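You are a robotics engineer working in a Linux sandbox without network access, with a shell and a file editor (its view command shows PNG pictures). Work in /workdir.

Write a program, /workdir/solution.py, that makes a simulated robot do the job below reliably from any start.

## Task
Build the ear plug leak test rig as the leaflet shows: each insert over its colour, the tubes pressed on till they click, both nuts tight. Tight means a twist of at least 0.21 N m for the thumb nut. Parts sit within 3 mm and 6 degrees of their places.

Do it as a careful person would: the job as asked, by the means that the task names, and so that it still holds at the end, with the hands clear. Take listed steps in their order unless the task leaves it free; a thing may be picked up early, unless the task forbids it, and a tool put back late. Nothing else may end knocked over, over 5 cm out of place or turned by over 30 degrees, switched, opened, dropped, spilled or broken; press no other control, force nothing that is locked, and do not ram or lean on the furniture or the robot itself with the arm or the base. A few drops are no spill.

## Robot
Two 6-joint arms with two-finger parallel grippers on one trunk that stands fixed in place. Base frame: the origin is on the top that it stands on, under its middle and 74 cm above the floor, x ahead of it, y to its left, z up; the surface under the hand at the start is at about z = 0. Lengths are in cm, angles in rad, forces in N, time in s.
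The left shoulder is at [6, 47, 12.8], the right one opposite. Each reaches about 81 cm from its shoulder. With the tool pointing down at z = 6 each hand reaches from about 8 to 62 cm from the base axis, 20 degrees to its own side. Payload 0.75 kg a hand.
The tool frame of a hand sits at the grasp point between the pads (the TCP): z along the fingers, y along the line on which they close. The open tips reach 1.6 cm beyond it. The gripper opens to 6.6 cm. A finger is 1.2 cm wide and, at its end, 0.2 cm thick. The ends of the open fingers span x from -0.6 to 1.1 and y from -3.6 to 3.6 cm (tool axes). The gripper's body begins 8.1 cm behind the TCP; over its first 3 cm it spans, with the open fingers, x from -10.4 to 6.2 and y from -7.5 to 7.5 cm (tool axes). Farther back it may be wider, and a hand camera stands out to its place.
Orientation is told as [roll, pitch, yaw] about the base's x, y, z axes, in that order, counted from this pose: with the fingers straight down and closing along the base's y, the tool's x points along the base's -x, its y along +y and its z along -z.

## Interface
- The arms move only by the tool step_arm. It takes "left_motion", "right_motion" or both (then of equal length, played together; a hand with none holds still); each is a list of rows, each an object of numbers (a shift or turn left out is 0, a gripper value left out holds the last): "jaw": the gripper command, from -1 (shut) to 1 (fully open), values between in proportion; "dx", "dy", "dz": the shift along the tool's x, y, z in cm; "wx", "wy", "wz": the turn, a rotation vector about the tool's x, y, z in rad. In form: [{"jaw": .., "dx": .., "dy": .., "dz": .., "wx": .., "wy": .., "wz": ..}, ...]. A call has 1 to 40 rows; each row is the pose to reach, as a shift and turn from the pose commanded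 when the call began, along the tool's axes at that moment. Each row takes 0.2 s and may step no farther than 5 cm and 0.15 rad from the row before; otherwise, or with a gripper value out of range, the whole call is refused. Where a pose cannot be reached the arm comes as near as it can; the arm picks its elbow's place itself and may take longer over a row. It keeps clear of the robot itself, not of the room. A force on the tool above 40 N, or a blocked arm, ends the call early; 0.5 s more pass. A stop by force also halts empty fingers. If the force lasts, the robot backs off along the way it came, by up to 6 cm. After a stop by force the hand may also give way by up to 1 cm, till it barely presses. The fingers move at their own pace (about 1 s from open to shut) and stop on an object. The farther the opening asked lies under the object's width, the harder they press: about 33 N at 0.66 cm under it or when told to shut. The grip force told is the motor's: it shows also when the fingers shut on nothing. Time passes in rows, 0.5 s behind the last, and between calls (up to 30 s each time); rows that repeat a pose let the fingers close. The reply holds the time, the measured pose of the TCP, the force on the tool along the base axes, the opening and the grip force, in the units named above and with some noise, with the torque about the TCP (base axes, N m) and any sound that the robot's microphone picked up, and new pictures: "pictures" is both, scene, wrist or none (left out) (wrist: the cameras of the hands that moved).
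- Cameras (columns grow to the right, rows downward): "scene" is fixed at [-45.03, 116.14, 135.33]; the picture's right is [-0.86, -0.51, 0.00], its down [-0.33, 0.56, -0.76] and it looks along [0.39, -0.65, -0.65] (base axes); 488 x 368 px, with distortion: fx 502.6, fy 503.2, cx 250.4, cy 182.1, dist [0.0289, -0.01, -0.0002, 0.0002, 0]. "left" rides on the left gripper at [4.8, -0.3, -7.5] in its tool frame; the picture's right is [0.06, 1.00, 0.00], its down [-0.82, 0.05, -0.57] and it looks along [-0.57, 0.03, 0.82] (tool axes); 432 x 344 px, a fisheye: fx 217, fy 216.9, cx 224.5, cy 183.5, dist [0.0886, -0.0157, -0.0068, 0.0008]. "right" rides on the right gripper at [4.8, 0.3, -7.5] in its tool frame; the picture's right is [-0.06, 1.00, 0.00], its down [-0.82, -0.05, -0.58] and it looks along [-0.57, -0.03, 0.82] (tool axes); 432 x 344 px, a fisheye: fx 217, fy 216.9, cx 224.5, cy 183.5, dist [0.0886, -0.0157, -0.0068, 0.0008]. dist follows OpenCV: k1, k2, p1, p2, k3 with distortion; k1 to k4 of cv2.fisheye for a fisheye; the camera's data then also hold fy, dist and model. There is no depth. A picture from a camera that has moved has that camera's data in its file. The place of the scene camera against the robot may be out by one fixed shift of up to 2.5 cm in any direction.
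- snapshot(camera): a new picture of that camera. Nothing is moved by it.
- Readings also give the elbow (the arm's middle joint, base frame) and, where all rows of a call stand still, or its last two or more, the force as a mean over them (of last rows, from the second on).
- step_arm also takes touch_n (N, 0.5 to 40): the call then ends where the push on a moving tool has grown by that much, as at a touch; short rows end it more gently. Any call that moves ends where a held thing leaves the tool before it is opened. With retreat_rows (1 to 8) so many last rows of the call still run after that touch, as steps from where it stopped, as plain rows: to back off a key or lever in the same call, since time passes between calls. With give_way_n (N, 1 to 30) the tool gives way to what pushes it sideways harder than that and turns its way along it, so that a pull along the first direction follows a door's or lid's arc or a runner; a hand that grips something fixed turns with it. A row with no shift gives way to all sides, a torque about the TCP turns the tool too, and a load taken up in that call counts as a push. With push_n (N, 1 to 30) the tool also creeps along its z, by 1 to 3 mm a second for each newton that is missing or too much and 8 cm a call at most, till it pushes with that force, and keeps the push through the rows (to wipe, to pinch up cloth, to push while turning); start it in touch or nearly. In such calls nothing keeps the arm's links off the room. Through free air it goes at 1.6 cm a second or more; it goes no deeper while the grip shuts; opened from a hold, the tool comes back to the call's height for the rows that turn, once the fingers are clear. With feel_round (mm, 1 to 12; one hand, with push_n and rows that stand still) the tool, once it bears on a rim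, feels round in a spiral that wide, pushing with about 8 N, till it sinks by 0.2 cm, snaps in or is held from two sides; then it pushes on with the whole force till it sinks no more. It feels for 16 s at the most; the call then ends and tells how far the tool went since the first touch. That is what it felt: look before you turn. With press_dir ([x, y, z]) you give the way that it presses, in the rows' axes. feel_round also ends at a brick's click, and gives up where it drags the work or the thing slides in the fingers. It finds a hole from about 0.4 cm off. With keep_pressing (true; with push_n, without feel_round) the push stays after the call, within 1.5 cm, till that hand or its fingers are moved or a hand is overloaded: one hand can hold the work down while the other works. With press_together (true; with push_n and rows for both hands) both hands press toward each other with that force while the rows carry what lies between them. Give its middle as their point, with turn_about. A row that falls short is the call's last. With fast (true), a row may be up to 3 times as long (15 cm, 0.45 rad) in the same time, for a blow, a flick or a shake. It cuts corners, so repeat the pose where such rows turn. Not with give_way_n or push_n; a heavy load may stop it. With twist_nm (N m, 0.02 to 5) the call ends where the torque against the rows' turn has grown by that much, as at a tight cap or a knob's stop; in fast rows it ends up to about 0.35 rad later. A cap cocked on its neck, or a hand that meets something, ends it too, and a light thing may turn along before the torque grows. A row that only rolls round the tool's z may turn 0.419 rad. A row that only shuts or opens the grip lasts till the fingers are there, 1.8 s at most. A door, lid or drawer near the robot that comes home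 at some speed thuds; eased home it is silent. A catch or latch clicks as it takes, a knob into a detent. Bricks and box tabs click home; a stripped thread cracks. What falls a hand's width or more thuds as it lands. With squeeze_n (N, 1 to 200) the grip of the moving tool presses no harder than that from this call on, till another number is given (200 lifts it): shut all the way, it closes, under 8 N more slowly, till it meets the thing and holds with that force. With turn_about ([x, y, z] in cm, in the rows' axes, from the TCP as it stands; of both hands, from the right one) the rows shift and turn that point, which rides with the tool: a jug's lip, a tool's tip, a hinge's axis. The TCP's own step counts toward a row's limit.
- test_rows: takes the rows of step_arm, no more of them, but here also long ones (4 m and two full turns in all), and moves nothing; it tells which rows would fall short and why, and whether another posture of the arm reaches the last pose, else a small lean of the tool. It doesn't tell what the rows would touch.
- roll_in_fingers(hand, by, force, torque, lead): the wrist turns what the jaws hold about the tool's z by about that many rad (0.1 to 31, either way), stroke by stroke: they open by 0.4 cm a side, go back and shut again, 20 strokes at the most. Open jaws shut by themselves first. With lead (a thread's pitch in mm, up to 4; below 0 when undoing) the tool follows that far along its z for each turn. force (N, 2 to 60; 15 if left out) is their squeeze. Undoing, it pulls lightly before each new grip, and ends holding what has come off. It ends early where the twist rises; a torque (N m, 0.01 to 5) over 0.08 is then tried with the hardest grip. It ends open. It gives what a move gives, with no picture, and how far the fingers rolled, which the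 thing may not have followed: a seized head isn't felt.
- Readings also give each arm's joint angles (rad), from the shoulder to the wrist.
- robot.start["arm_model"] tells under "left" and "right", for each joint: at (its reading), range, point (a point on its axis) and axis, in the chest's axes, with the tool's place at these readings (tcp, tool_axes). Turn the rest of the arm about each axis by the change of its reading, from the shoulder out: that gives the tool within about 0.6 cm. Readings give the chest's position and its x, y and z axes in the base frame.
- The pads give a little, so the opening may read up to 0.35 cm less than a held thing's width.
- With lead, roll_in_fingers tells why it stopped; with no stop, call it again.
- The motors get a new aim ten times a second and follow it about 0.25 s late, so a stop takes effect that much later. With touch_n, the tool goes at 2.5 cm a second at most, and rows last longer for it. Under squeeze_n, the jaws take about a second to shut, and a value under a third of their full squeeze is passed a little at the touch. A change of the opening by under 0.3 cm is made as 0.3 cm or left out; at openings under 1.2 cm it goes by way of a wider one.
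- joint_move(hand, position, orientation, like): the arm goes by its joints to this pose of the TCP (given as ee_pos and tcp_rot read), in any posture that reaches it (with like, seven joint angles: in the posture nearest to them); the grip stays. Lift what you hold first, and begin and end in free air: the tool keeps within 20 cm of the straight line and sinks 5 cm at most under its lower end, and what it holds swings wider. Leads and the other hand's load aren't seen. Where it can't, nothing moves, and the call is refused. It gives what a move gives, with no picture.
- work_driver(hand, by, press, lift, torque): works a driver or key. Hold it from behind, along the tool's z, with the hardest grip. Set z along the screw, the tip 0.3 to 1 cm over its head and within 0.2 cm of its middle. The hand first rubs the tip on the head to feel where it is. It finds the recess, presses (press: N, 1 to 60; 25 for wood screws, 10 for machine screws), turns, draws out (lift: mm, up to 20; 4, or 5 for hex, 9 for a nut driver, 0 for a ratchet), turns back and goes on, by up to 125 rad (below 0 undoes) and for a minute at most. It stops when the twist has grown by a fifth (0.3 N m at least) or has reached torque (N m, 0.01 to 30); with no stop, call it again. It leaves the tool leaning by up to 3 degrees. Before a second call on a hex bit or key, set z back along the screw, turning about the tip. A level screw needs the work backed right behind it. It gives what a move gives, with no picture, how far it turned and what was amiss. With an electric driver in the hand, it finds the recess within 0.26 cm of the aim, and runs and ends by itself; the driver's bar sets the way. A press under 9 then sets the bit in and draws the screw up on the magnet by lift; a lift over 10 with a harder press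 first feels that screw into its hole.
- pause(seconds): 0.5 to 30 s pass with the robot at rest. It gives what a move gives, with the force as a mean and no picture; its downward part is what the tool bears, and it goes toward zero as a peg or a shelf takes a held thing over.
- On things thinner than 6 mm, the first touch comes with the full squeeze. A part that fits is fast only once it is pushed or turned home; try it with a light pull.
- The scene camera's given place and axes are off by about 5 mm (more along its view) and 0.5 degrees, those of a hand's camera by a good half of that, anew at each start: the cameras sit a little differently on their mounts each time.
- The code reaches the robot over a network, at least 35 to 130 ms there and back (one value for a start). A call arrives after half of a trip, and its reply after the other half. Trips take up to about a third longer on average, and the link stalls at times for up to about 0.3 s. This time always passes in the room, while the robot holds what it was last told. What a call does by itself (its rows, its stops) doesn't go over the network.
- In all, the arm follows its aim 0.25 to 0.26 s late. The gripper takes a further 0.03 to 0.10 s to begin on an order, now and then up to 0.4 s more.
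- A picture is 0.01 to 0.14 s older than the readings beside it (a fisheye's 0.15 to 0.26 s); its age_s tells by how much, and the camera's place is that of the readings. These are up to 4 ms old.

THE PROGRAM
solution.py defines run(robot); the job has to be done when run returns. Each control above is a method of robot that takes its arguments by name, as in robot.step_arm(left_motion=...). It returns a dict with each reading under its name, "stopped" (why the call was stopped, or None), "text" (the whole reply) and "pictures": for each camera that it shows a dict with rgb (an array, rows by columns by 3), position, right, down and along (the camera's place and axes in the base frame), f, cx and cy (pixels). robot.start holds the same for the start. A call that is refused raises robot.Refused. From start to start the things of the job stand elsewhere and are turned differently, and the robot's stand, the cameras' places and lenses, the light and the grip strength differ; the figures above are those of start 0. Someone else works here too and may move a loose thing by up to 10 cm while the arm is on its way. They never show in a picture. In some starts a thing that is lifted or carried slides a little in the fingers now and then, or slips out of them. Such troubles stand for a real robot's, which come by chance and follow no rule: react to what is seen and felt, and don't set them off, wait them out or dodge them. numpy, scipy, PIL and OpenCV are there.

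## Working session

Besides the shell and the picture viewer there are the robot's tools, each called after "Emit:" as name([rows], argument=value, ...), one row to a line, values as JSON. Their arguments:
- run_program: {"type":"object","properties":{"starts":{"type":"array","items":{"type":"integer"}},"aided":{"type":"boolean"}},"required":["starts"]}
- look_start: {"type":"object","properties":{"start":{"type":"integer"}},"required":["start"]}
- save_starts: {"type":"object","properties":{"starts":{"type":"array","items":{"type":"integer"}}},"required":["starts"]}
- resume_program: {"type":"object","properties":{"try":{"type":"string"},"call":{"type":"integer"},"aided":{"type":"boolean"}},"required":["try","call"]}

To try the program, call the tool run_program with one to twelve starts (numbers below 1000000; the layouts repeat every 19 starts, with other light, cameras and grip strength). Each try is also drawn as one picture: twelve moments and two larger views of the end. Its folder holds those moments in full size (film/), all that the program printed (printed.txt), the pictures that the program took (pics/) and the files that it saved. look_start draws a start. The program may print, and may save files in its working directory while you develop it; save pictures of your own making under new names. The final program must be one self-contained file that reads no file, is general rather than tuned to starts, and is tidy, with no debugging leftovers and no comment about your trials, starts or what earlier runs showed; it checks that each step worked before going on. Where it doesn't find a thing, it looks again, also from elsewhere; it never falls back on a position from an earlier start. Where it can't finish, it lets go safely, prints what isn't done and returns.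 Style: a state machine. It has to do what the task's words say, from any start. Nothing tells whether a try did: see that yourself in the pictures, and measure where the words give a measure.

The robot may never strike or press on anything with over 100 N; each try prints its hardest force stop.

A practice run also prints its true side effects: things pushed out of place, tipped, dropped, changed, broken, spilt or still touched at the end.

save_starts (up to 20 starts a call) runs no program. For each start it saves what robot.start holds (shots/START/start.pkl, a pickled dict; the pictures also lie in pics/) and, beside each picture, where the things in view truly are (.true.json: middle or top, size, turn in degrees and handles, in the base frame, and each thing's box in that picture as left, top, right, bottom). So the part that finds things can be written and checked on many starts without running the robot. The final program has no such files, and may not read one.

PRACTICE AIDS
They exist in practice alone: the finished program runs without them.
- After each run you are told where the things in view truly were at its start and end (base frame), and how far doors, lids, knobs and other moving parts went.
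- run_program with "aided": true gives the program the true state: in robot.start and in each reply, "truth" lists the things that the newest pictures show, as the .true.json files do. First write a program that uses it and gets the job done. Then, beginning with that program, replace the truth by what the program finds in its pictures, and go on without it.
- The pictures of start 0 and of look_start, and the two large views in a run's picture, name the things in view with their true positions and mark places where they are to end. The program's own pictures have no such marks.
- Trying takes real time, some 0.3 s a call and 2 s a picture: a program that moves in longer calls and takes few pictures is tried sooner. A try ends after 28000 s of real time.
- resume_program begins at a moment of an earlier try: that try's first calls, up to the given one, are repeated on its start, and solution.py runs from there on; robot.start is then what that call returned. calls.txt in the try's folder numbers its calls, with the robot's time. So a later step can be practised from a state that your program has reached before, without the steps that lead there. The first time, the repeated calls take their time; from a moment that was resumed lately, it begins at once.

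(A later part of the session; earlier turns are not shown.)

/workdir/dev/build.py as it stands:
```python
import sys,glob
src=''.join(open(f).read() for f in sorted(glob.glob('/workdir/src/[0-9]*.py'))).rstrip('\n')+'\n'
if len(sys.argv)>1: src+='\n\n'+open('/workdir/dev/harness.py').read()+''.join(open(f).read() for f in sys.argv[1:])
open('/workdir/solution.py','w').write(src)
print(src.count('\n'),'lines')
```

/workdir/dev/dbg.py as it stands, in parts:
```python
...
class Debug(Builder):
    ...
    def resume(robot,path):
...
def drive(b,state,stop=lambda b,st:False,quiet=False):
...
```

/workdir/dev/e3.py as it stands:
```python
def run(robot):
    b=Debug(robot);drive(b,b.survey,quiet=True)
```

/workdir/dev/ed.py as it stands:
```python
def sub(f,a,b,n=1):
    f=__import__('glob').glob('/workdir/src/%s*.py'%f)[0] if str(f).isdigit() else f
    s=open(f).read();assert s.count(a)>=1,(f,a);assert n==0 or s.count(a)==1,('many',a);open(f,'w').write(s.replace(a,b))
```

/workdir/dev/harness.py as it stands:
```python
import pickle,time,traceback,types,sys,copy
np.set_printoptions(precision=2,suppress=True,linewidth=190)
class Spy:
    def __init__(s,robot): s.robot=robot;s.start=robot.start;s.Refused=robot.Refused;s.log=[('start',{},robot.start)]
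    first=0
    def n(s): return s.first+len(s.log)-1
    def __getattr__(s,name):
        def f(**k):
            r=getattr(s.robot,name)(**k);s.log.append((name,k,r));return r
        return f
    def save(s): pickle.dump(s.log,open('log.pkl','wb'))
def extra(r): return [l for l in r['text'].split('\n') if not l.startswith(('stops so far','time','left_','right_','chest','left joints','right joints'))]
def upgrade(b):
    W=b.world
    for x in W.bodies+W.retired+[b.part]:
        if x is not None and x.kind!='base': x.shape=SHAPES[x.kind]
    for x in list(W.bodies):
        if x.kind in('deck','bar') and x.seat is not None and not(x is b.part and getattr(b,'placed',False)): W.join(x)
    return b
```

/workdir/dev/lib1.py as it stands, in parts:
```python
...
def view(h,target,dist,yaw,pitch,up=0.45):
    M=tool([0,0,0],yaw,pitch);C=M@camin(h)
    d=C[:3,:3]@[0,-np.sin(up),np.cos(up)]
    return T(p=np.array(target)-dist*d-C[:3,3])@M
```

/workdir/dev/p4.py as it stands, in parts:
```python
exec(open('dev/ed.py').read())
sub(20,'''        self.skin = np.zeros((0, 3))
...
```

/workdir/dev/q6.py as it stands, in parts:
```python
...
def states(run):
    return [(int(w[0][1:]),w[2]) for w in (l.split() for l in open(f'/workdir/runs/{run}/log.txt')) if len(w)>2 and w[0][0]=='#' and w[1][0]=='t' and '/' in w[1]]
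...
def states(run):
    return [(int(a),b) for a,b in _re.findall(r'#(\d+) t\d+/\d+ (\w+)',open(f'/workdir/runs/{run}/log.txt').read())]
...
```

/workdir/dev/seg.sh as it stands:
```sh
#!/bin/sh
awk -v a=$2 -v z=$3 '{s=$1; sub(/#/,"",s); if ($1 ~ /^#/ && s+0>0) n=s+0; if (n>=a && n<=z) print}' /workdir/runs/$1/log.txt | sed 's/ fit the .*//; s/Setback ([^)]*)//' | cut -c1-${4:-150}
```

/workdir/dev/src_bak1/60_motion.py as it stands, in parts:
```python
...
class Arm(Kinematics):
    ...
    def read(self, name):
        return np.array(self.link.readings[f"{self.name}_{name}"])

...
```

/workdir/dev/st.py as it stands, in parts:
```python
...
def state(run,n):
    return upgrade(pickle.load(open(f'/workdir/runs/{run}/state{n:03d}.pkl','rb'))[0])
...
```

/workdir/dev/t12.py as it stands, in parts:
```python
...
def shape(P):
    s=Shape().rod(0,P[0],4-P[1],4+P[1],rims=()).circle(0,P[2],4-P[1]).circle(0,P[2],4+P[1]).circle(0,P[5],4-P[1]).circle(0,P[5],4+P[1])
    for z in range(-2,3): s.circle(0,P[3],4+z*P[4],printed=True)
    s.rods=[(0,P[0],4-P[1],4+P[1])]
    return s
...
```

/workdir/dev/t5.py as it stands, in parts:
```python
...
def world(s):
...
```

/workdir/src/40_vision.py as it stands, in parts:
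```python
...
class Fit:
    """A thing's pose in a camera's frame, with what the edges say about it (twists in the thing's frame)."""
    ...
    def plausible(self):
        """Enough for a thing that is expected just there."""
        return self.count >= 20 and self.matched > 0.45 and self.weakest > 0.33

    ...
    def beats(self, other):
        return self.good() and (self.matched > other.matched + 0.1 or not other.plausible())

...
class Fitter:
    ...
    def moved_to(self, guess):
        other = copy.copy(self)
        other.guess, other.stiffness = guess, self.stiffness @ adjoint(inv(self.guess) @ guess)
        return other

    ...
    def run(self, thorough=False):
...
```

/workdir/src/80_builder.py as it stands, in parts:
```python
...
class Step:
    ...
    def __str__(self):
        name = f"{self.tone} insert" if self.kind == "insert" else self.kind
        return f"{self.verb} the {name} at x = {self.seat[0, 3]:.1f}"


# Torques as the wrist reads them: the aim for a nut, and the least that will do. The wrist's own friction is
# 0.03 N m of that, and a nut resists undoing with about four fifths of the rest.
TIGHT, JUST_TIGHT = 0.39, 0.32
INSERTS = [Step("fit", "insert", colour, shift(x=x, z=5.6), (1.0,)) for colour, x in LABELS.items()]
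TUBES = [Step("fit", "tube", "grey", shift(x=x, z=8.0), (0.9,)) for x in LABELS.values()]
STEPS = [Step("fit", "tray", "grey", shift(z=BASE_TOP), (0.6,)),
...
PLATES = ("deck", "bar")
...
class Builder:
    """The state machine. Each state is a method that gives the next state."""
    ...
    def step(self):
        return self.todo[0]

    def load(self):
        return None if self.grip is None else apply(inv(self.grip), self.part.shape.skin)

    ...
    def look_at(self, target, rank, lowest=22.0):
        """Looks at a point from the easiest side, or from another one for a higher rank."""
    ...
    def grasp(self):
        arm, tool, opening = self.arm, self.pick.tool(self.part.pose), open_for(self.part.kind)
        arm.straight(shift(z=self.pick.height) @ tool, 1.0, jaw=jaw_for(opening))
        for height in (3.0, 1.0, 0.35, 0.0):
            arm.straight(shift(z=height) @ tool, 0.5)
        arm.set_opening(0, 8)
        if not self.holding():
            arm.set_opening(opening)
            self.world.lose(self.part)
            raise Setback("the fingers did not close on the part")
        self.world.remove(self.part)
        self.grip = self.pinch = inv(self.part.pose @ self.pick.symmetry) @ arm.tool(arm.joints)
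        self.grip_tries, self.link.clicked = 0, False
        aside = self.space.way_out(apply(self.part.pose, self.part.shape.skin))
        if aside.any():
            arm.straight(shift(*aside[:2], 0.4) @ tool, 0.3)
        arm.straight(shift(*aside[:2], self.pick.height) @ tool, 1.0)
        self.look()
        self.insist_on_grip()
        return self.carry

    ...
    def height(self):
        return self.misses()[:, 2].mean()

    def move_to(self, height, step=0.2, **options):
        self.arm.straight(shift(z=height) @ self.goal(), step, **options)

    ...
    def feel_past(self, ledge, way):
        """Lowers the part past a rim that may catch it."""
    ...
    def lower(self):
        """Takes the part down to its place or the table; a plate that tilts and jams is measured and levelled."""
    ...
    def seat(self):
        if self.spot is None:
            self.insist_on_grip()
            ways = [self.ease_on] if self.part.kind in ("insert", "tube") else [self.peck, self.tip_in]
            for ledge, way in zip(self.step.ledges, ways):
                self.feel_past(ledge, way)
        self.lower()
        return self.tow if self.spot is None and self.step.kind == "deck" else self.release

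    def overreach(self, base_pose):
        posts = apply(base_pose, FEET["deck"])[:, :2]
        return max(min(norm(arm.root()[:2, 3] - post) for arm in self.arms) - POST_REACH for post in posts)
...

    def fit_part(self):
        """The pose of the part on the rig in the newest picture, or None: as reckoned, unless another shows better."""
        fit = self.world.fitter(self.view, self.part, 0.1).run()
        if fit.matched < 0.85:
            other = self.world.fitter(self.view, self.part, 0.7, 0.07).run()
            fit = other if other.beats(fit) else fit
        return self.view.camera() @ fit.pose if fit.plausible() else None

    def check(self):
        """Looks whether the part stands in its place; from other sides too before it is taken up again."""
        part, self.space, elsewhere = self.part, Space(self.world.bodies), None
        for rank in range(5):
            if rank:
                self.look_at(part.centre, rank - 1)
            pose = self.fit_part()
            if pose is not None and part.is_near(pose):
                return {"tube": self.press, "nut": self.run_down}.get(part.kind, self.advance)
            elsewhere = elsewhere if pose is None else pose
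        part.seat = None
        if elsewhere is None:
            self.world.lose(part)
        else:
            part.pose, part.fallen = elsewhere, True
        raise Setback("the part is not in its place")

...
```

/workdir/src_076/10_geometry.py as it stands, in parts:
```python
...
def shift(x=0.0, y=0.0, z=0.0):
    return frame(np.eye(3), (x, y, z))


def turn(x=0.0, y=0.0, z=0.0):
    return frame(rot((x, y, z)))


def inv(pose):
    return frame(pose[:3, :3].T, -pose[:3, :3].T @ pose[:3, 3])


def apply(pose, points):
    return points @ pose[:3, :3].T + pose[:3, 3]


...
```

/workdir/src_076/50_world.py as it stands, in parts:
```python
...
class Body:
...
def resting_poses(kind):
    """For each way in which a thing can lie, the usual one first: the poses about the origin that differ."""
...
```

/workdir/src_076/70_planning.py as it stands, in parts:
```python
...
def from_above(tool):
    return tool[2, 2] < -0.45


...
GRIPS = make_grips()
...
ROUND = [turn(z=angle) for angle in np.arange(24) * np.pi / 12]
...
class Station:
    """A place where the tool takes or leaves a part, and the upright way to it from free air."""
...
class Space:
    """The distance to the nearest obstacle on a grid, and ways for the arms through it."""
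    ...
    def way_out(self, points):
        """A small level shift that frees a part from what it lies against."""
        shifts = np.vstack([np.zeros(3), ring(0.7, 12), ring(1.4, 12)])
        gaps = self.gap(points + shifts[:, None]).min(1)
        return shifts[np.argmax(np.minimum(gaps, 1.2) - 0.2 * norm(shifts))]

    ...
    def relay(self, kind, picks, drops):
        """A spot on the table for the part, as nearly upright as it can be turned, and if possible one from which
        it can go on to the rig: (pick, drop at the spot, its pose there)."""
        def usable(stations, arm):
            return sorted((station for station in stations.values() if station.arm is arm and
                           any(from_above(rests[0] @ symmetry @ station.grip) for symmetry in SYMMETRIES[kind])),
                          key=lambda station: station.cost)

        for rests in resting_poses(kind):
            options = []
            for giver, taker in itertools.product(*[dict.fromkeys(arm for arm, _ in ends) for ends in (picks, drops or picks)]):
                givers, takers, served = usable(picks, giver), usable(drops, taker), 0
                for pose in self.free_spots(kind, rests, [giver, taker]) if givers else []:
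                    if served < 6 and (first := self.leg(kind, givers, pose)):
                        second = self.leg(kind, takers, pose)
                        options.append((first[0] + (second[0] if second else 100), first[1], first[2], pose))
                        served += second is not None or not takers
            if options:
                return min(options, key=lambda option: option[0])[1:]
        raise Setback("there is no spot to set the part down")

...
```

```bash
cd /workdir && cp -r src src_077 && python - <<'EOF'
exec(open('dev/ed.py').read())
sub(70,'''        for rests in resting_poses(kind):
            options = []
''','''        upright = resting_poses(kind)[0][0]
        righting = {(arm, id(grip)): Station(arm, grip, np.eye(4), 0, None, 10 + cost)
                    for arm, _ in drops for cost, grip in GRIPS[kind] if from_above(upright @ grip)}
        for rests in resting_poses(kind):
            options = []
''')
sub(70,'''givers, takers, served = usable(picks, giver), usable(drops, taker), 0''','''givers, takers, served = usable(picks, giver), usable(drops, taker) or usable(righting, taker), 0''')
sub(70,'''        it can go on to the rig: (pick, drop at the spot, its pose there)."""''','''        it can go on to the rig or be righted: (pick, drop at the spot, its pose there)."""''')
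sub(80,'''                self.feel_past(ledge, way)
        self.lower()
''','''                self.feel_past(ledge, way)
            if self.part.kind == "nut":  # it jams on the post when pushed, but slides to the thread by itself
                self.move_to(min(self.height(), 0.45))
                return self.release
        self.lower()
''')
sub(80,'''        return f"{self.verb} the {name} at x = {self.seat[0, 3]:.1f}"
''','''        return f"{self.verb} the {name} at x = {self.seat[0, 3]:.1f}"

    def mishaps(self):
        """How the part may stick short of its seat: an insert cocked in its hole, a plate caught on the posts."""
        if self.kind == "insert":
            return [spin @ shift(z=1.6) @ turn(y=0.4) @ shift(z=-1.0) for spin in ROUND[::3]]
        return [shift(z=ledge) for ledge in self.ledges if self.kind in PLATES]
''')
sub(80,'''    def fit_part(self):
        """The pose of the part on the rig in the newest picture, or None: as reckoned, unless another shows better."""
        fit = self.world.fitter(self.view, self.part, 0.1).run()
        if fit.matched < 0.85:
            other = self.world.fitter(self.view, self.part, 0.7, 0.07).run()
            fit = other if other.beats(fit) else fit
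        return self.view.camera() @ fit.pose if fit.plausible() else None
''','''    def fit_part(self, mishaps=()):
        """The pose of the part on the rig in the newest picture, or None: as reckoned, unless another shows better."""
        camera, fit = self.view.camera(), self.world.fitter(self.view, self.part, 0.1).run()
        for enough, poses, doubt, tilt in ((0.85, [self.part.pose], 0.7, 0.07), (0.75, mishaps, 0.3, 0.12)):
            if fit.matched < enough and poses:
                fitter = self.world.fitter(self.view, self.part, doubt, tilt)
                other = max((fitter.moved_to(inv(camera) @ pose).run() for pose in poses), key=Fit.merit)
                fit = other if other.beats(fit) else fit
        return camera @ fit.pose if fit.plausible() else None
''')
sub(80,'''        part, self.space, elsewhere = self.part, Space(self.world.bodies), None
        for rank in range(5):
            if rank:
                self.look_at(part.centre, rank - 1)
            pose = self.fit_part()
''','''        part, seat, elsewhere = self.part, self.world.base.pose @ self.step.seat, None
        mishaps = [seat @ mishap @ inv(seat) @ part.pose for mishap in self.step.mishaps()]
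        self.space = Space(self.world.bodies + [Body(part.kind, part.tone, pose) for pose in mishaps])
        for rank in range(5):
            if rank:
                self.look_at(part.centre, rank - 1)
            pose = self.fit_part(mishaps)
''')
sub(80,'''        if aside.any():
''','''        if aside.any():
''')
sub(80,'''        aside = self.space.way_out(apply(self.part.pose, self.part.shape.skin))
''','''        aside = np.zeros(3) if self.part.fallen else self.space.way_out(apply(self.part.pose, self.part.shape.skin))
''')
EOF
grep -n "POST_TOP\|THREAD_END\|NUT_START\|NUT_END" src/20_shapes.py | head; sed -n 142,247p src/40_vision.py; cat dev/q7.py; bash dev/seg.sh 078_start145 100 135; bash dev/seg.sh 078_start146 262 300
```

```text
100:POST_TOP, THREAD_END = 19.0, 16.6
101:NUT_START, NUT_END, LEAD = 17.75, 17.0, 0.125 / (2 * np.pi)  # where the thread takes the nut, the bar's top, cm per rad
117:        base.rod(x, 0.88, BASE_TOP, 5.6).rod(x, 0.39, 5.6, POST_TOP, rims=())
156:POST_CORES = np.array([(x, 0, z) for x in POSTS for z in np.arange(POST_TOP - 0.2, 8, -0.7)])
class Fitter:
    """Fits one shape to one view, near a guess. All poses are in the camera's frame."""

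    EDGE_SIGMA = 0.7

    def __init__(self, view, shape, tone, guess, axes, sigma, blockers=()):
        self.view, self.shape, self.tone, self.guess, self.blockers = view, shape, tone, guess, blockers
        self.stiffness = adjoint(inv(axes) @ guess) / np.asarray(sigma)[:, None]

    def moved_to(self, guess):
        other = copy.copy(self)
        other.guess, other.stiffness = guess, self.stiffness @ adjoint(inv(self.guess) @ guess)
        return other

    def in_sight(self, points):
        seen = (points[:, 2] > 0.5) & self.view.pick(self.view.clear, self.view.project(points))
        for shape, pose in self.blockers:
            if seen.any():
                seen[seen] = ~shape.hides(inv(pose)[:3, 3], apply(inv(pose), points[seen]), grow=0.05)
        return seen

    def edges(self, pose):
        eye = inv(pose)[:3, 3]
        points, tangents, printed = self.shape.outline(eye)
        seen = ~self.shape.hides(eye, points) & self.in_sight(apply(pose, points))
        points, tangents = points[seen], tangents[seen]
        pixels = self.view.project(apply(pose, points))
        slopes = np.stack([self.view.project(apply(pose, points + 0.01 * axis)) - pixels for axis in np.eye(3)], 1) / 0.01
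        along = np.einsum("nk,nkd->nd", tangents, slopes)
        normals = unit(along)[:, ::-1] * (-1, 1)
        pull = np.einsum("nkd,nd->nk", slopes, normals)
        edges = Edges(points, abs(tangents).argmax(1), printed[seen], pixels, normals, np.c_[np.cross(points, pull), pull])
        return Edges(*(column[norm(along) > 0.22 * norm(pull)] for column in edges))  # none that is seen end on

    def surface(self, pose):
        """Points a little inside the thing that nothing else covers."""
        middle = self.shape.skin.mean(0)
        points = middle + 0.75 * (self.shape.skin[self.shape.skin[:, 2] < 9] - middle)
        return points[self.in_sight(apply(pose, points))]

    def refine(self, pose, reaches=(4, 3, 2, 2)):
        prior = self.stiffness.T @ self.stiffness
        for reach in reaches:
            points, runs, printed, pixels, normals, jacobian = self.edges(pose)
            if len(pixels) < 12:
                return Fit(pose)
            offsets, found = self.view.find_edges(pixels, normals, printed, reach)
            step = np.zeros(6)
            for _ in range(4):
                weights = found / (1 + (4 * (offsets - jacobian @ step) / reach) ** 2) / self.EDGE_SIGMA ** 2
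                information = jacobian.T @ (weights[:, None] * jacobian)
                pull = jacobian.T @ (weights * offsets)
                step = np.linalg.solve(information + prior, pull - prior @ untwist(inv(self.guess) @ pose))
            pose = pose @ twist(step)
        target = np.linalg.solve(information + 0.05 * prior, pull - information @ step)
        range_sigma = norm(pose[:3, 3]) * 0.3 / (np.ptp(pixels, axis=0).max() + 1)
        noise = np.diag([0.002] * 3 + [0.04] * 3) ** 2
        noise[3:, 3:] += range_sigma ** 2 * np.outer(unit(pose[:3, 3]), unit(pose[:3, 3]))
        noise = adjoint(inv(pose)) @ noise @ adjoint(inv(pose)).T
        hits = found & (abs(offsets - jacobian @ step) < 1.0)
        ends = self.shape.ends(points)
        ways = [runs == axis for axis in range(3 if len(ends) > 1 else 2)]  # a small thing's flanks tell little
        weakest = min((hits[group].sum() + 3) / (group.sum() + 4) for group in ends + ways)
        return Fit(pose, np.linalg.solve(np.eye(6) + information @ noise, information), target, len(pixels),
                   hits.mean(), weakest, self.share(pose, self.tone), min(map(sum, ends)) >= 8)

    def share(self, pose, tone):
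        """How much of the thing's place shows this material; low where little of it is in sight."""
        tones = self.view.pick(self.view.tones, self.view.project(apply(pose, self.surface(pose))))
        return np.sum(tones == TONE_INDEX[tone]) / (np.sum(tones != UNCLEAR) + 3)

    def search(self):
        """The pose within the guess's doubt that best lies on edges and on the thing's colour."""
        points, _, _, _, normals, _ = self.edges(self.guess)
        if len(points) < 12:
            return self.guess
        rng = np.random.default_rng(0)
        keep = rng.permutation(len(points))[:120]
        direction = np.rint(np.arctan2(normals[keep, 1], normals[keep, 0]) * 8 / np.pi).astype(int) % 8
        probes = np.vstack([points[keep], rng.permutation(self.surface(self.guess))[:30]])
        ridges, toned = self.view.ridge_maps(), self.view.tones == TONE_INDEX[self.tone]
        mean, scatter, scale = np.zeros(6), np.eye(6), np.linalg.inv(self.stiffness)
        for count in (1500, 1000, 500, 400, 400, 300, 300):
            trials = rng.multivariate_normal(mean, scatter, count)
            twists = trials @ scale.T
            moved = probes @ Rotation.from_rotvec(twists[:, :3]).as_matrix().transpose(0, 2, 1) + twists[:, None, 3:]
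            index = np.clip(np.rint(self.view.project(apply(self.guess, moved))), 0, self.view.size - 1).astype(int)
            on_edge, inside = index[:, :len(keep)], index[:, len(keep):]
            score = ridges[direction, on_edge[..., 1], on_edge[..., 0]].mean(1) - 0.03 * (trials ** 2).sum(1)
            score += 3 * toned[inside[..., 1], inside[..., 0]].sum(1) / max(inside.shape[1], 1)
            best = trials[np.argsort(-score)[:30]]
            mean, scatter = best.mean(0), 1.5 * np.cov(best.T) + 0.001 * np.eye(6)
        return self.guess @ twist(scale @ mean)

    def run(self, thorough=False):
        fit = self.refine(self.guess)
        if thorough or fit.matched < 0.75 or not fit.good():
            fit = max(fit, self.refine(self.search(), (3, 2, 2)), key=Fit.merit)
        if self.shape.pitch and 0.5 < fit.matched < 0.9:  # it fits nearly as well one hole farther on
            for guess in [fit.pose @ shift(x=way * self.shape.pitch) for way in (-1, 1)]:
                rival = self.moved_to(guess).refine(guess)
                if rival.matched > max(fit.matched + 0.1, 0.87) and rival.merit() > max(fit.count * fit.matched, 70):
                    fit = rival
        return fit


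exec(open('/workdir/dev/q6.py').read().split("if __name__=='__main__':\n  for run")[0])
def at(run,n):
    s=max(x for x,_ in states(run) if x<n);b=state(run,s);v=viewof(b,run,n);b.link.readings.update(logof(run)[n][2]);b.view=v;b.arm=v.arm
    if b.grip is not None: b.measure_grip(v)
    return b,v
def desc(f): return 'n%d m%.2f w%.2f c%.2f'%(f.count,f.matched,f.weakest,f.coloured)
   #104 look Blbt grip d [-0.1 -0.2 -0.2  0.6  1.9  1.4]
#104 t316/391 carry
   #106 look Bli
#106 t323/400 arrive
   #108 look ln miss [[-0.47, 0.27, 16.06], [-0.48, 0.27, 16.13]] Fz -3.8
#108 t329/407 seat
SETBACK : DROP over rig at [ 0.  0. 20.]
#111 t336/412 recover
   #118 look lin
#118 t346/421 plan
#118 t346/421 check
   #119 step_arm stopped in row 21 (left hand): the force on the tool passed its limit at 40 N (the readings are from after the stop); the commanded p
SETBACK : the arm has stopped (stopped in row 21 (left hand): the force on the tool passed its limit at 40 N (the readings are from after the stop); t
#119 t353/428 recover
   #120 joint_move  stops so far: 1, the hardest at 40 N
   #121 step_arm  stops so far: 1, the hardest at 40 N
   #122 step_arm  stops so far: 1, the hardest at 40 N
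   #122 look li
#122 t357/434 plan
#122 t357/434 check
   #123 step_arm  stops so far: 1, the hardest at 40 N
   #124 step_arm  stops so far: 1, the hardest at 40 N
   #125 step_arm  stops so far: 1, the hardest at 40 N
   #125 look Btn
#125 t365/444 advance
#125 t365/444 plan
#125 t365/444 choose
    right [ 20.17 -22.01   2.33] cost 1.0 2.8 tilt -25 h 5.5 3.5 
#125 t365/447 approach
   #126 step_arm  stops so far: 1, the hardest at 40 N
   #127 step_arm  stops so far: 1, the hardest at 40 N
   #128 step_arm  stops so far: 1, the hardest at 40 N
   #129 step_arm  stops so far: 1, the hardest at 40 N
   #130 step_arm  stops so far: 1, the hardest at 40 N
   #130 look Btiin
#130 t388/464 grasp
   #131 step_arm  stops so far: 1, the hardest at 40 N
   #132 step_arm  stops so far: 1, the hardest at 40 N
   #133 step_arm  stops so far: 1, the hardest at 40 N
   #134 step_arm  stops so far: 1, the hardest at 40 N
   #135 step_arm  stops so far: 1, the hardest at 40 N
   #263 look Blttn miss [[-0.01, -0.51, 0.61]] Fz -1.3
#264 t758/873 release
   #271 look Blttnn
#271 t770/885 plan
#271 t770/885 check
#271 t770/886 advance
#271 t770/886 plan check the blue insert at x = -5.2
#271 t770/886 check check the blue insert at x = -5.2
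   #274 look Blnn
   #277 look Bltn
   #280 look Blttn
   #283 look Blttn
#283 t808/926 advance check the blue insert at x = -5.2
#283 t808/926 plan
#283 t808/926 look_ahead
#283 t808/936 choose
    right [ 22.6  -19.58   1.55] cost 1.0 1.1 tilt -58 h 5.5 3.4 
#283 t808/947 approach
   #286 look Btt
#286 t829/965 grasp
   #294 look Bt
#294 t849/984 carry
   #297 look Bln
#297 t862/1001 arrive
   #299 look n miss [[1.25, -1.09, 3.33]] Fz -2.5
#299 t868/1009 seat
```

```bash
cd /workdir && ls runs/078_start152/state*.pkl | tail -40 | xargs -n1 basename | tr '\n' ' '; bash dev/seg.sh 078_start152 585 640 | cut -c1-160; python - <<'EOF'
import pickle
for r,n in (('078_start152',594),('078_start152',620),('078_start145',118),('078_start146',271)):
    L=pickle.load(open('/workdir/runs/%s/log.pkl'%r,'rb'));print(r,n,L[n][2]['time'])
EOF
```

```text
state795.pkl state802.pkl state805.pkl state813.pkl state815.pkl state821.pkl state828.pkl state831.pkl state839.pkl state841.pkl state847.pkl state854.pkl state857.pkl state865.pkl state867.pkl state873.pkl state880.pkl state883.pkl state891.pkl state893.pkl state899.pkl state906.pkl state909.pkl state917.pkl state919.pkl state925.pkl state932.pkl state935.pkl state943.pkl state945.pkl state951.pkl state958.pkl state961.pkl state969.pkl state971.pkl state977.pkl state984.pkl state987.pkl state995.pkl state997.pkl    #585 look Bl
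   recognise nut [24.   -1.2   0.71] {0: 81, 90: 63, 180: 88} (array([24.03, -1.02,  0.79]), 'tilt 180', 2)
   #588 look B
   #591 look B
   #594 look B
   recognise nut [24.03 -1.02  0.79] {0: 108, 90: 85, 180: 146} (array([24.1 , -1.04,  0.79]), 'tilt 180', 3)
#594 t1473/1774 plan
#594 t1473/1774 choose
    right [24.1  -1.04  0.79] cost 2.2 1.3 tilt 135 h 5.5 5.5 [ 20.5 -29.5]
#594 t1473/1776 approach
   #597 look Bn
#597 t1488/1788 grasp
   #605 look B
#605 t1508/1804 carry
#605 t1508/1804 arrive
   #607 look  miss [[0.86, -0.13, 5.54]] Fz -1.0
#607 t1518/1817 seat
#613 t1534/1837 release
   #620 look n
#620 t1546/1848 plan
#620 t1546/1848 choose
    right [ 20.05 -29.98   1.47] cost 2.2 0.5 tilt 100 h 5.5 5.5 [ 20.5 -29.5]
#620 t1546/1850 approach
   #623 look Bn
#623 t1555/1858 grasp
   #631 look B miss [[0.25, -0.29, 5.4]] Fz -1.4
#631 t1576/1877 carry
#631 t1576/1877 arrive
   #633 look B miss [[0.64, 0.64, 5.69]] Fz 1.1
#633 t1580/1883 seat
#639 t1597/1900 release
078_start152 594 1473.2
078_start152 620 1546.1
078_start145 118 346.1
078_start146 271 770.2
```

```bash
cd /workdir && cat > dev/x18.py <<'EOF'
def run(robot):
    t=robot.start['time'];_,run,n,stop=min((abs(t-a),r,n,s) for a,r,n,s in ((1473,152,594,'x'),(346,145,118,'insert'),(770,146,271,'x')))
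    b,st=Debug.resume(robot,'/workdir/runs/078_start%d/state%03d.pkl'%(run,n))
    left=len(b.todo);Debug.run_down=Builder.advance
    drive(b,b.plan if run!=146 else st,lambda b,st:len(b.todo)<left-(1 if run==146 else 0) or time.time()-b.t0>1200,quiet=True)
EOF
python dev/build.py dev/dbg.py dev/x18.py; python - <<'EOF'
exec(open('/workdir/dev/q7.py').read())
print([x for x in states('078_start146') if 260<x[0]<290]); b=state('078_start146',271);print(b.step)
EOF
```

```text
2320 lines
[(264, 'release'), (271, 'plan'), (271, 'check'), (271, 'advance'), (271, 'plan'), (271, 'check'), (283, 'advance'), (283, 'plan'), (283, 'look_ahead'), (283, 'choose'), (283, 'approach'), (286, 'grasp')]
check the blue insert at x = -5.2
```

Emit:
resume_program(try="078_start145", call=118)

```text
start 145: the program ran to its end; ended at 548 s after 72 calls; force stops 0; side effects: none; picture: runs/083_start145/film.png
truly, at the start (base frame, cm): leak rig base middle [28.4, 3.1, 9.5], turned -85.0 degrees; drip tray middle [15.1, -6.9, 1.3], turned -105.0 degrees; deck plate middle [40.1, 1.7, 0.5], turned 84.0 degrees; canal insert middle [19.9, -22.3, 2.2], turned 29.0 degrees; canal insert middle [12.5, -31.6, 2.2], turned 145.0 degrees; canal insert middle [17.7, 14.8, 2.2], turned -137.0 degrees; clamp bar middle [33.0, -28.5, 0.6], turned 0.0 degrees; water tube middle [26.3, -37.8, 1.5], turned -47.0 degrees; water tube middle [40.1, -36.9, 1.5], turned 2.0 degrees; water tube middle [36.0, -19.8, 1.5], turned -136.0 degrees; thumb nut middle [20.8, 30.9, 0.8], turned -6.0 degrees; thumb nut middle [8.3, 6.9, 0.8], turned -58.0 degrees; teal swim shirt middle [28.3, 62.0, 3.0], its own corners (two of the hem, then the upper outer ends) [[20.6, 64.1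, 0.2], [27.2, 59.1, 0.5], [27.1, 53.4, 0.1], [22.8, 70.9, 0.1]], the middle of its top edge [38.1, 59.5, 0.9], 18% lying open
truly, at the end (base frame, cm): leak rig base middle [28.3, 3.3, 9.5], turned -85.0 degrees; drip tray middle [28.3, 3.2, 2.9], turned -85.0 degrees; deck plate middle [28.3, 3.3, 6.1], turned 95.0 degrees; canal insert middle [19.9, -22.3, 2.2], turned 29.0 degrees; canal insert middle [12.5, -31.6, 2.2], turned 145.0 degrees; canal insert middle [17.7, 14.8, 2.2], turned -137.0 degrees; clamp bar middle [33.0, -28.5, 0.6], turned 0.0 degrees; water tube middle [26.3, -37.8, 1.5], turned -47.0 degrees; water tube middle [40.1, -36.9, 1.5], turned 2.0 degrees; water tube middle [36.0, -19.8, 1.5], turned -136.0 degrees; thumb nut middle [20.8, 30.9, 0.8], turned -6.0 degrees; thumb nut middle [8.3, 6.9, 0.8], turned -58.0 degrees; leak rig leaflet middle [55.4, -4.0, 13.3], turned -90.0 degrees
left 12 real 212 s
#132 check deck: the part is not in its place
```

```bash
cd /workdir && cut -c1-170 runs/083_start145/log.txt | head -70
```

```text
#118 t346/1 plan fit the deck at x = 0.0
#118 t346/1 check fit the deck at x = 0.0
   #121 look Btiin
   #124 look ltiin
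   #128 look Bl
   #132 look Blt
SETBACK Setback (fit the deck at x = 0.0): the part is not in its place
#132 t398/47 recover fit the deck at x = 0.0
   #134 look Bltd
#134 t402/52 plan fit the deck at x = 0.0
#134 t402/52 choose fit the deck at x = 0.0
    left [28.55  3.61 16.43] cost 0.7 1.7 tilt -14 h 5.5 15.9 
#134 t402/53 approach fit the deck at x = 0.0
   #138 look ltnd
#138 t419/66 grasp fit the deck at x = 0.0
   #146 look ln miss [[0.77, -0.52, 15.07], [1.23, 0.4, 16.91]] Fz -1.1
#146 t439/86 carry fit the deck at x = 0.0
   #148 look Bli
#148 t445/93 arrive fit the deck at x = 0.0
   #150 look ln miss [[-1.09, -0.53, 15.61], [-0.71, -0.49, 15.53]] Fz 2.1
#150 t451/100 seat fit the deck at x = 0.0
   #161 look lin grip d [-0.2 -1.  -0.1 -0.   0.   0.1] miss [[-0.24, 0.52, 12.9], [0.14, 0.58, 13.22]] Fz -3.9
   #167 look lin miss [[0.09, 0.25, 10.89], [0.26, 0.27, 10.95]] Fz -1.1
   #172 look lin miss [[-0.02, 0.13, 10.57], [0.17, 0.16, 10.4]] Fz -1.4
#183 t534/197 tow fit the deck at x = 0.0
#183 t534/198 release fit the deck at x = 0.0
   #190 look Bltn
#190 t548/211 plan fit the deck at x = 0.0
#190 t548/211 check fit the deck at x = 0.0
#190 t548/212 advance fit the deck at x = 0.0
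```

Emit:
resume_program(try="078_start146", call=271)

```text
start 146: the program ran to its end; ended at 1028 s after 99 calls; force stops 0; side effects: none; picture: runs/084_start146/film.png
truly, at the start (base frame, cm): leak rig base middle [32.3, -2.6, 9.5], turned -91.0 degrees; drip tray middle [21.5, 5.5, 1.3], turned -96.0 degrees; deck plate middle [12.1, 30.8, 0.5], turned -15.0 degrees; canal insert middle [38.7, -29.4, 2.2], turned 108.0 degrees; canal insert middle [44.9, -0.4, 2.2], turned 162.0 degrees; canal insert middle [42.7, -8.3, 2.2], turned -65.0 degrees; clamp bar middle [39.0, -39.8, 0.6], turned 11.0 degrees; water tube middle [22.2, -19.6, 1.5], turned 12.0 degrees; water tube middle [11.3, -6.9, 1.5], turned -78.0 degrees; water tube middle [35.7, -21.7, 1.5], turned -93.0 degrees; thumb nut middle [44.1, 9.4, 0.8], turned 98.0 degrees; thumb nut middle [12.4, 9.0, 0.8], turned -10.0 degrees; teal swim shirt middle [33.3, 62.0, 3.0], its own corners (two of the hem, then the upper outer ends) [[25.6, 64.1, 0.2], [32.2, 59.1, 0.5], [32.1, 53.4, 0.1], [27.8, 70.9, 0.1]], the middle of its top edge [43.2, 59.5, 0.9], 18% lying open
truly, at the end (base frame, cm): leak rig base middle [32.3, -2.6, 9.5], turned -91.0 degrees; drip tray middle [32.4, -2.5, 2.9], turned -91.0 degrees; deck plate middle [32.3, -2.6, 6.1], turned -91.0 degrees; canal insert middle [32.4, 2.6, 7.8], turned -143.0 degrees; canal insert middle [32.3, -2.6, 7.8], turned -95.0 degrees; canal insert middle [32.2, -7.8, 7.8], turned -52.0 degrees; clamp bar middle [39.0, -39.8, 0.6], turned 11.0 degrees; water tube middle [32.4, 2.6, 11.8], turned -151.0 degrees; water tube middle [11.3, -6.9, 1.5], turned -78.0 degrees; water tube middle [35.7, -21.7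, 1.5], turned -93.0 degrees; thumb nut middle [44.1, 9.4, 0.8], turned 98.0 degrees; thumb nut middle [12.4, 9.0, 0.8], turned -10.0 degrees; leak rig leaflet middle [60.2, -4.3, 13.3], turned -90.0 degrees
left 7 real 240 s
#284 check insert: the part is not in its place
```

Emit:
resume_program(try="078_start152", call=594)

```text
start 152: the program ran to its end; ended at 1673 s after 88 calls; force stops 0; side effects: none; picture: runs/085_start152/film.png
truly, at the start (base frame, cm): leak rig base middle [32.3, -1.0, 9.5], turned -80.0 degrees; drip tray middle [17.8, 3.5, 1.3], turned -78.0 degrees; deck plate middle [35.0, 16.0, 0.5], turned 0.0 degrees; canal insert middle [6.1, -7.5, 2.2], turned -169.0 degrees; canal insert middle [27.0, -17.4, 2.2], turned -14.0 degrees; canal insert middle [36.4, 26.8, 2.2], turned -58.0 degrees; clamp bar middle [41.6, -35.2, 0.6], turned 74.0 degrees; water tube middle [45.5, 7.4, 1.5], turned 37.0 degrees; water tube middle [45.1, -2.0, 1.5], turned -97.0 degrees; water tube middle [17.5, -37.2, 1.5], turned 165.0 degrees; thumb nut middle [29.2, 24.5, 0.8], turned 117.0 degrees; thumb nut middle [12.8, 17.3, 0.8], turned -146.0 degrees; teal swim shirt middle [33.3, 62.0, 3.0], its own corners (two of the hem, then the upper outer ends) [[25.6, 64.1, 0.2], [32.2, 59.1, 0.5], [32.1, 53.4, 0.1], [27.8, 70.9, 0.1]], the middle of its top edge [43.2, 59.5, 0.9], 18% lying open
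truly, at the end (base frame, cm): leak rig base middle [32.3, -1.0, 9.5], turned -80.0 degrees; drip tray middle [32.4, -1.2, 3.0], turned -80.0 degrees; deck plate middle [32.2, -1.0, 6.1], turned 100.0 degrees; canal insert middle [31.3, 4.2, 7.8], turned -142.0 degrees; canal insert middle [32.2, -0.9, 7.8], turned -159.0 degrees; canal insert middle [33.1, -6.1, 7.8], turned -66.0 degrees; clamp bar middle [32.3, -0.9, 16.4], turned 100.0 degrees; water tube middle [32.2, -0.9, 11.8], turned -65.0 degrees; water tube middle [33.1, -6.1, 11.8], turned 24.0 degrees; water tube middle [31.3, 4.2, 11.8], turned -139.0 degrees; thumb nut middle [30.6, 8.6, 18.5], turned 95.0 degrees; thumb nut middle [34.0, -10.6, 18.5], turned 55.0 degrees; leak rig leaflet middle [60.4, -4.0, 13.3], turned -90.0 degrees; teal swim shirt middle [33.3, 62.0, 3.0], its own corners (two of the hem, then the upper outer ends) [[25.6, 64.1, 0.2], [32.2, 59.1, 0.5], [32.1, 53.4, 0.1], [27.8, 70.9, 0.1]], the middle of its top edge [43.2, 59.5, 0.9], 18% lying open
left 0 real 171 s
```

```bash
cd /workdir && python dev/build.py dev/dbg.py dev/e3.py && cp -r src src_085
```

```text
2317 lines
```

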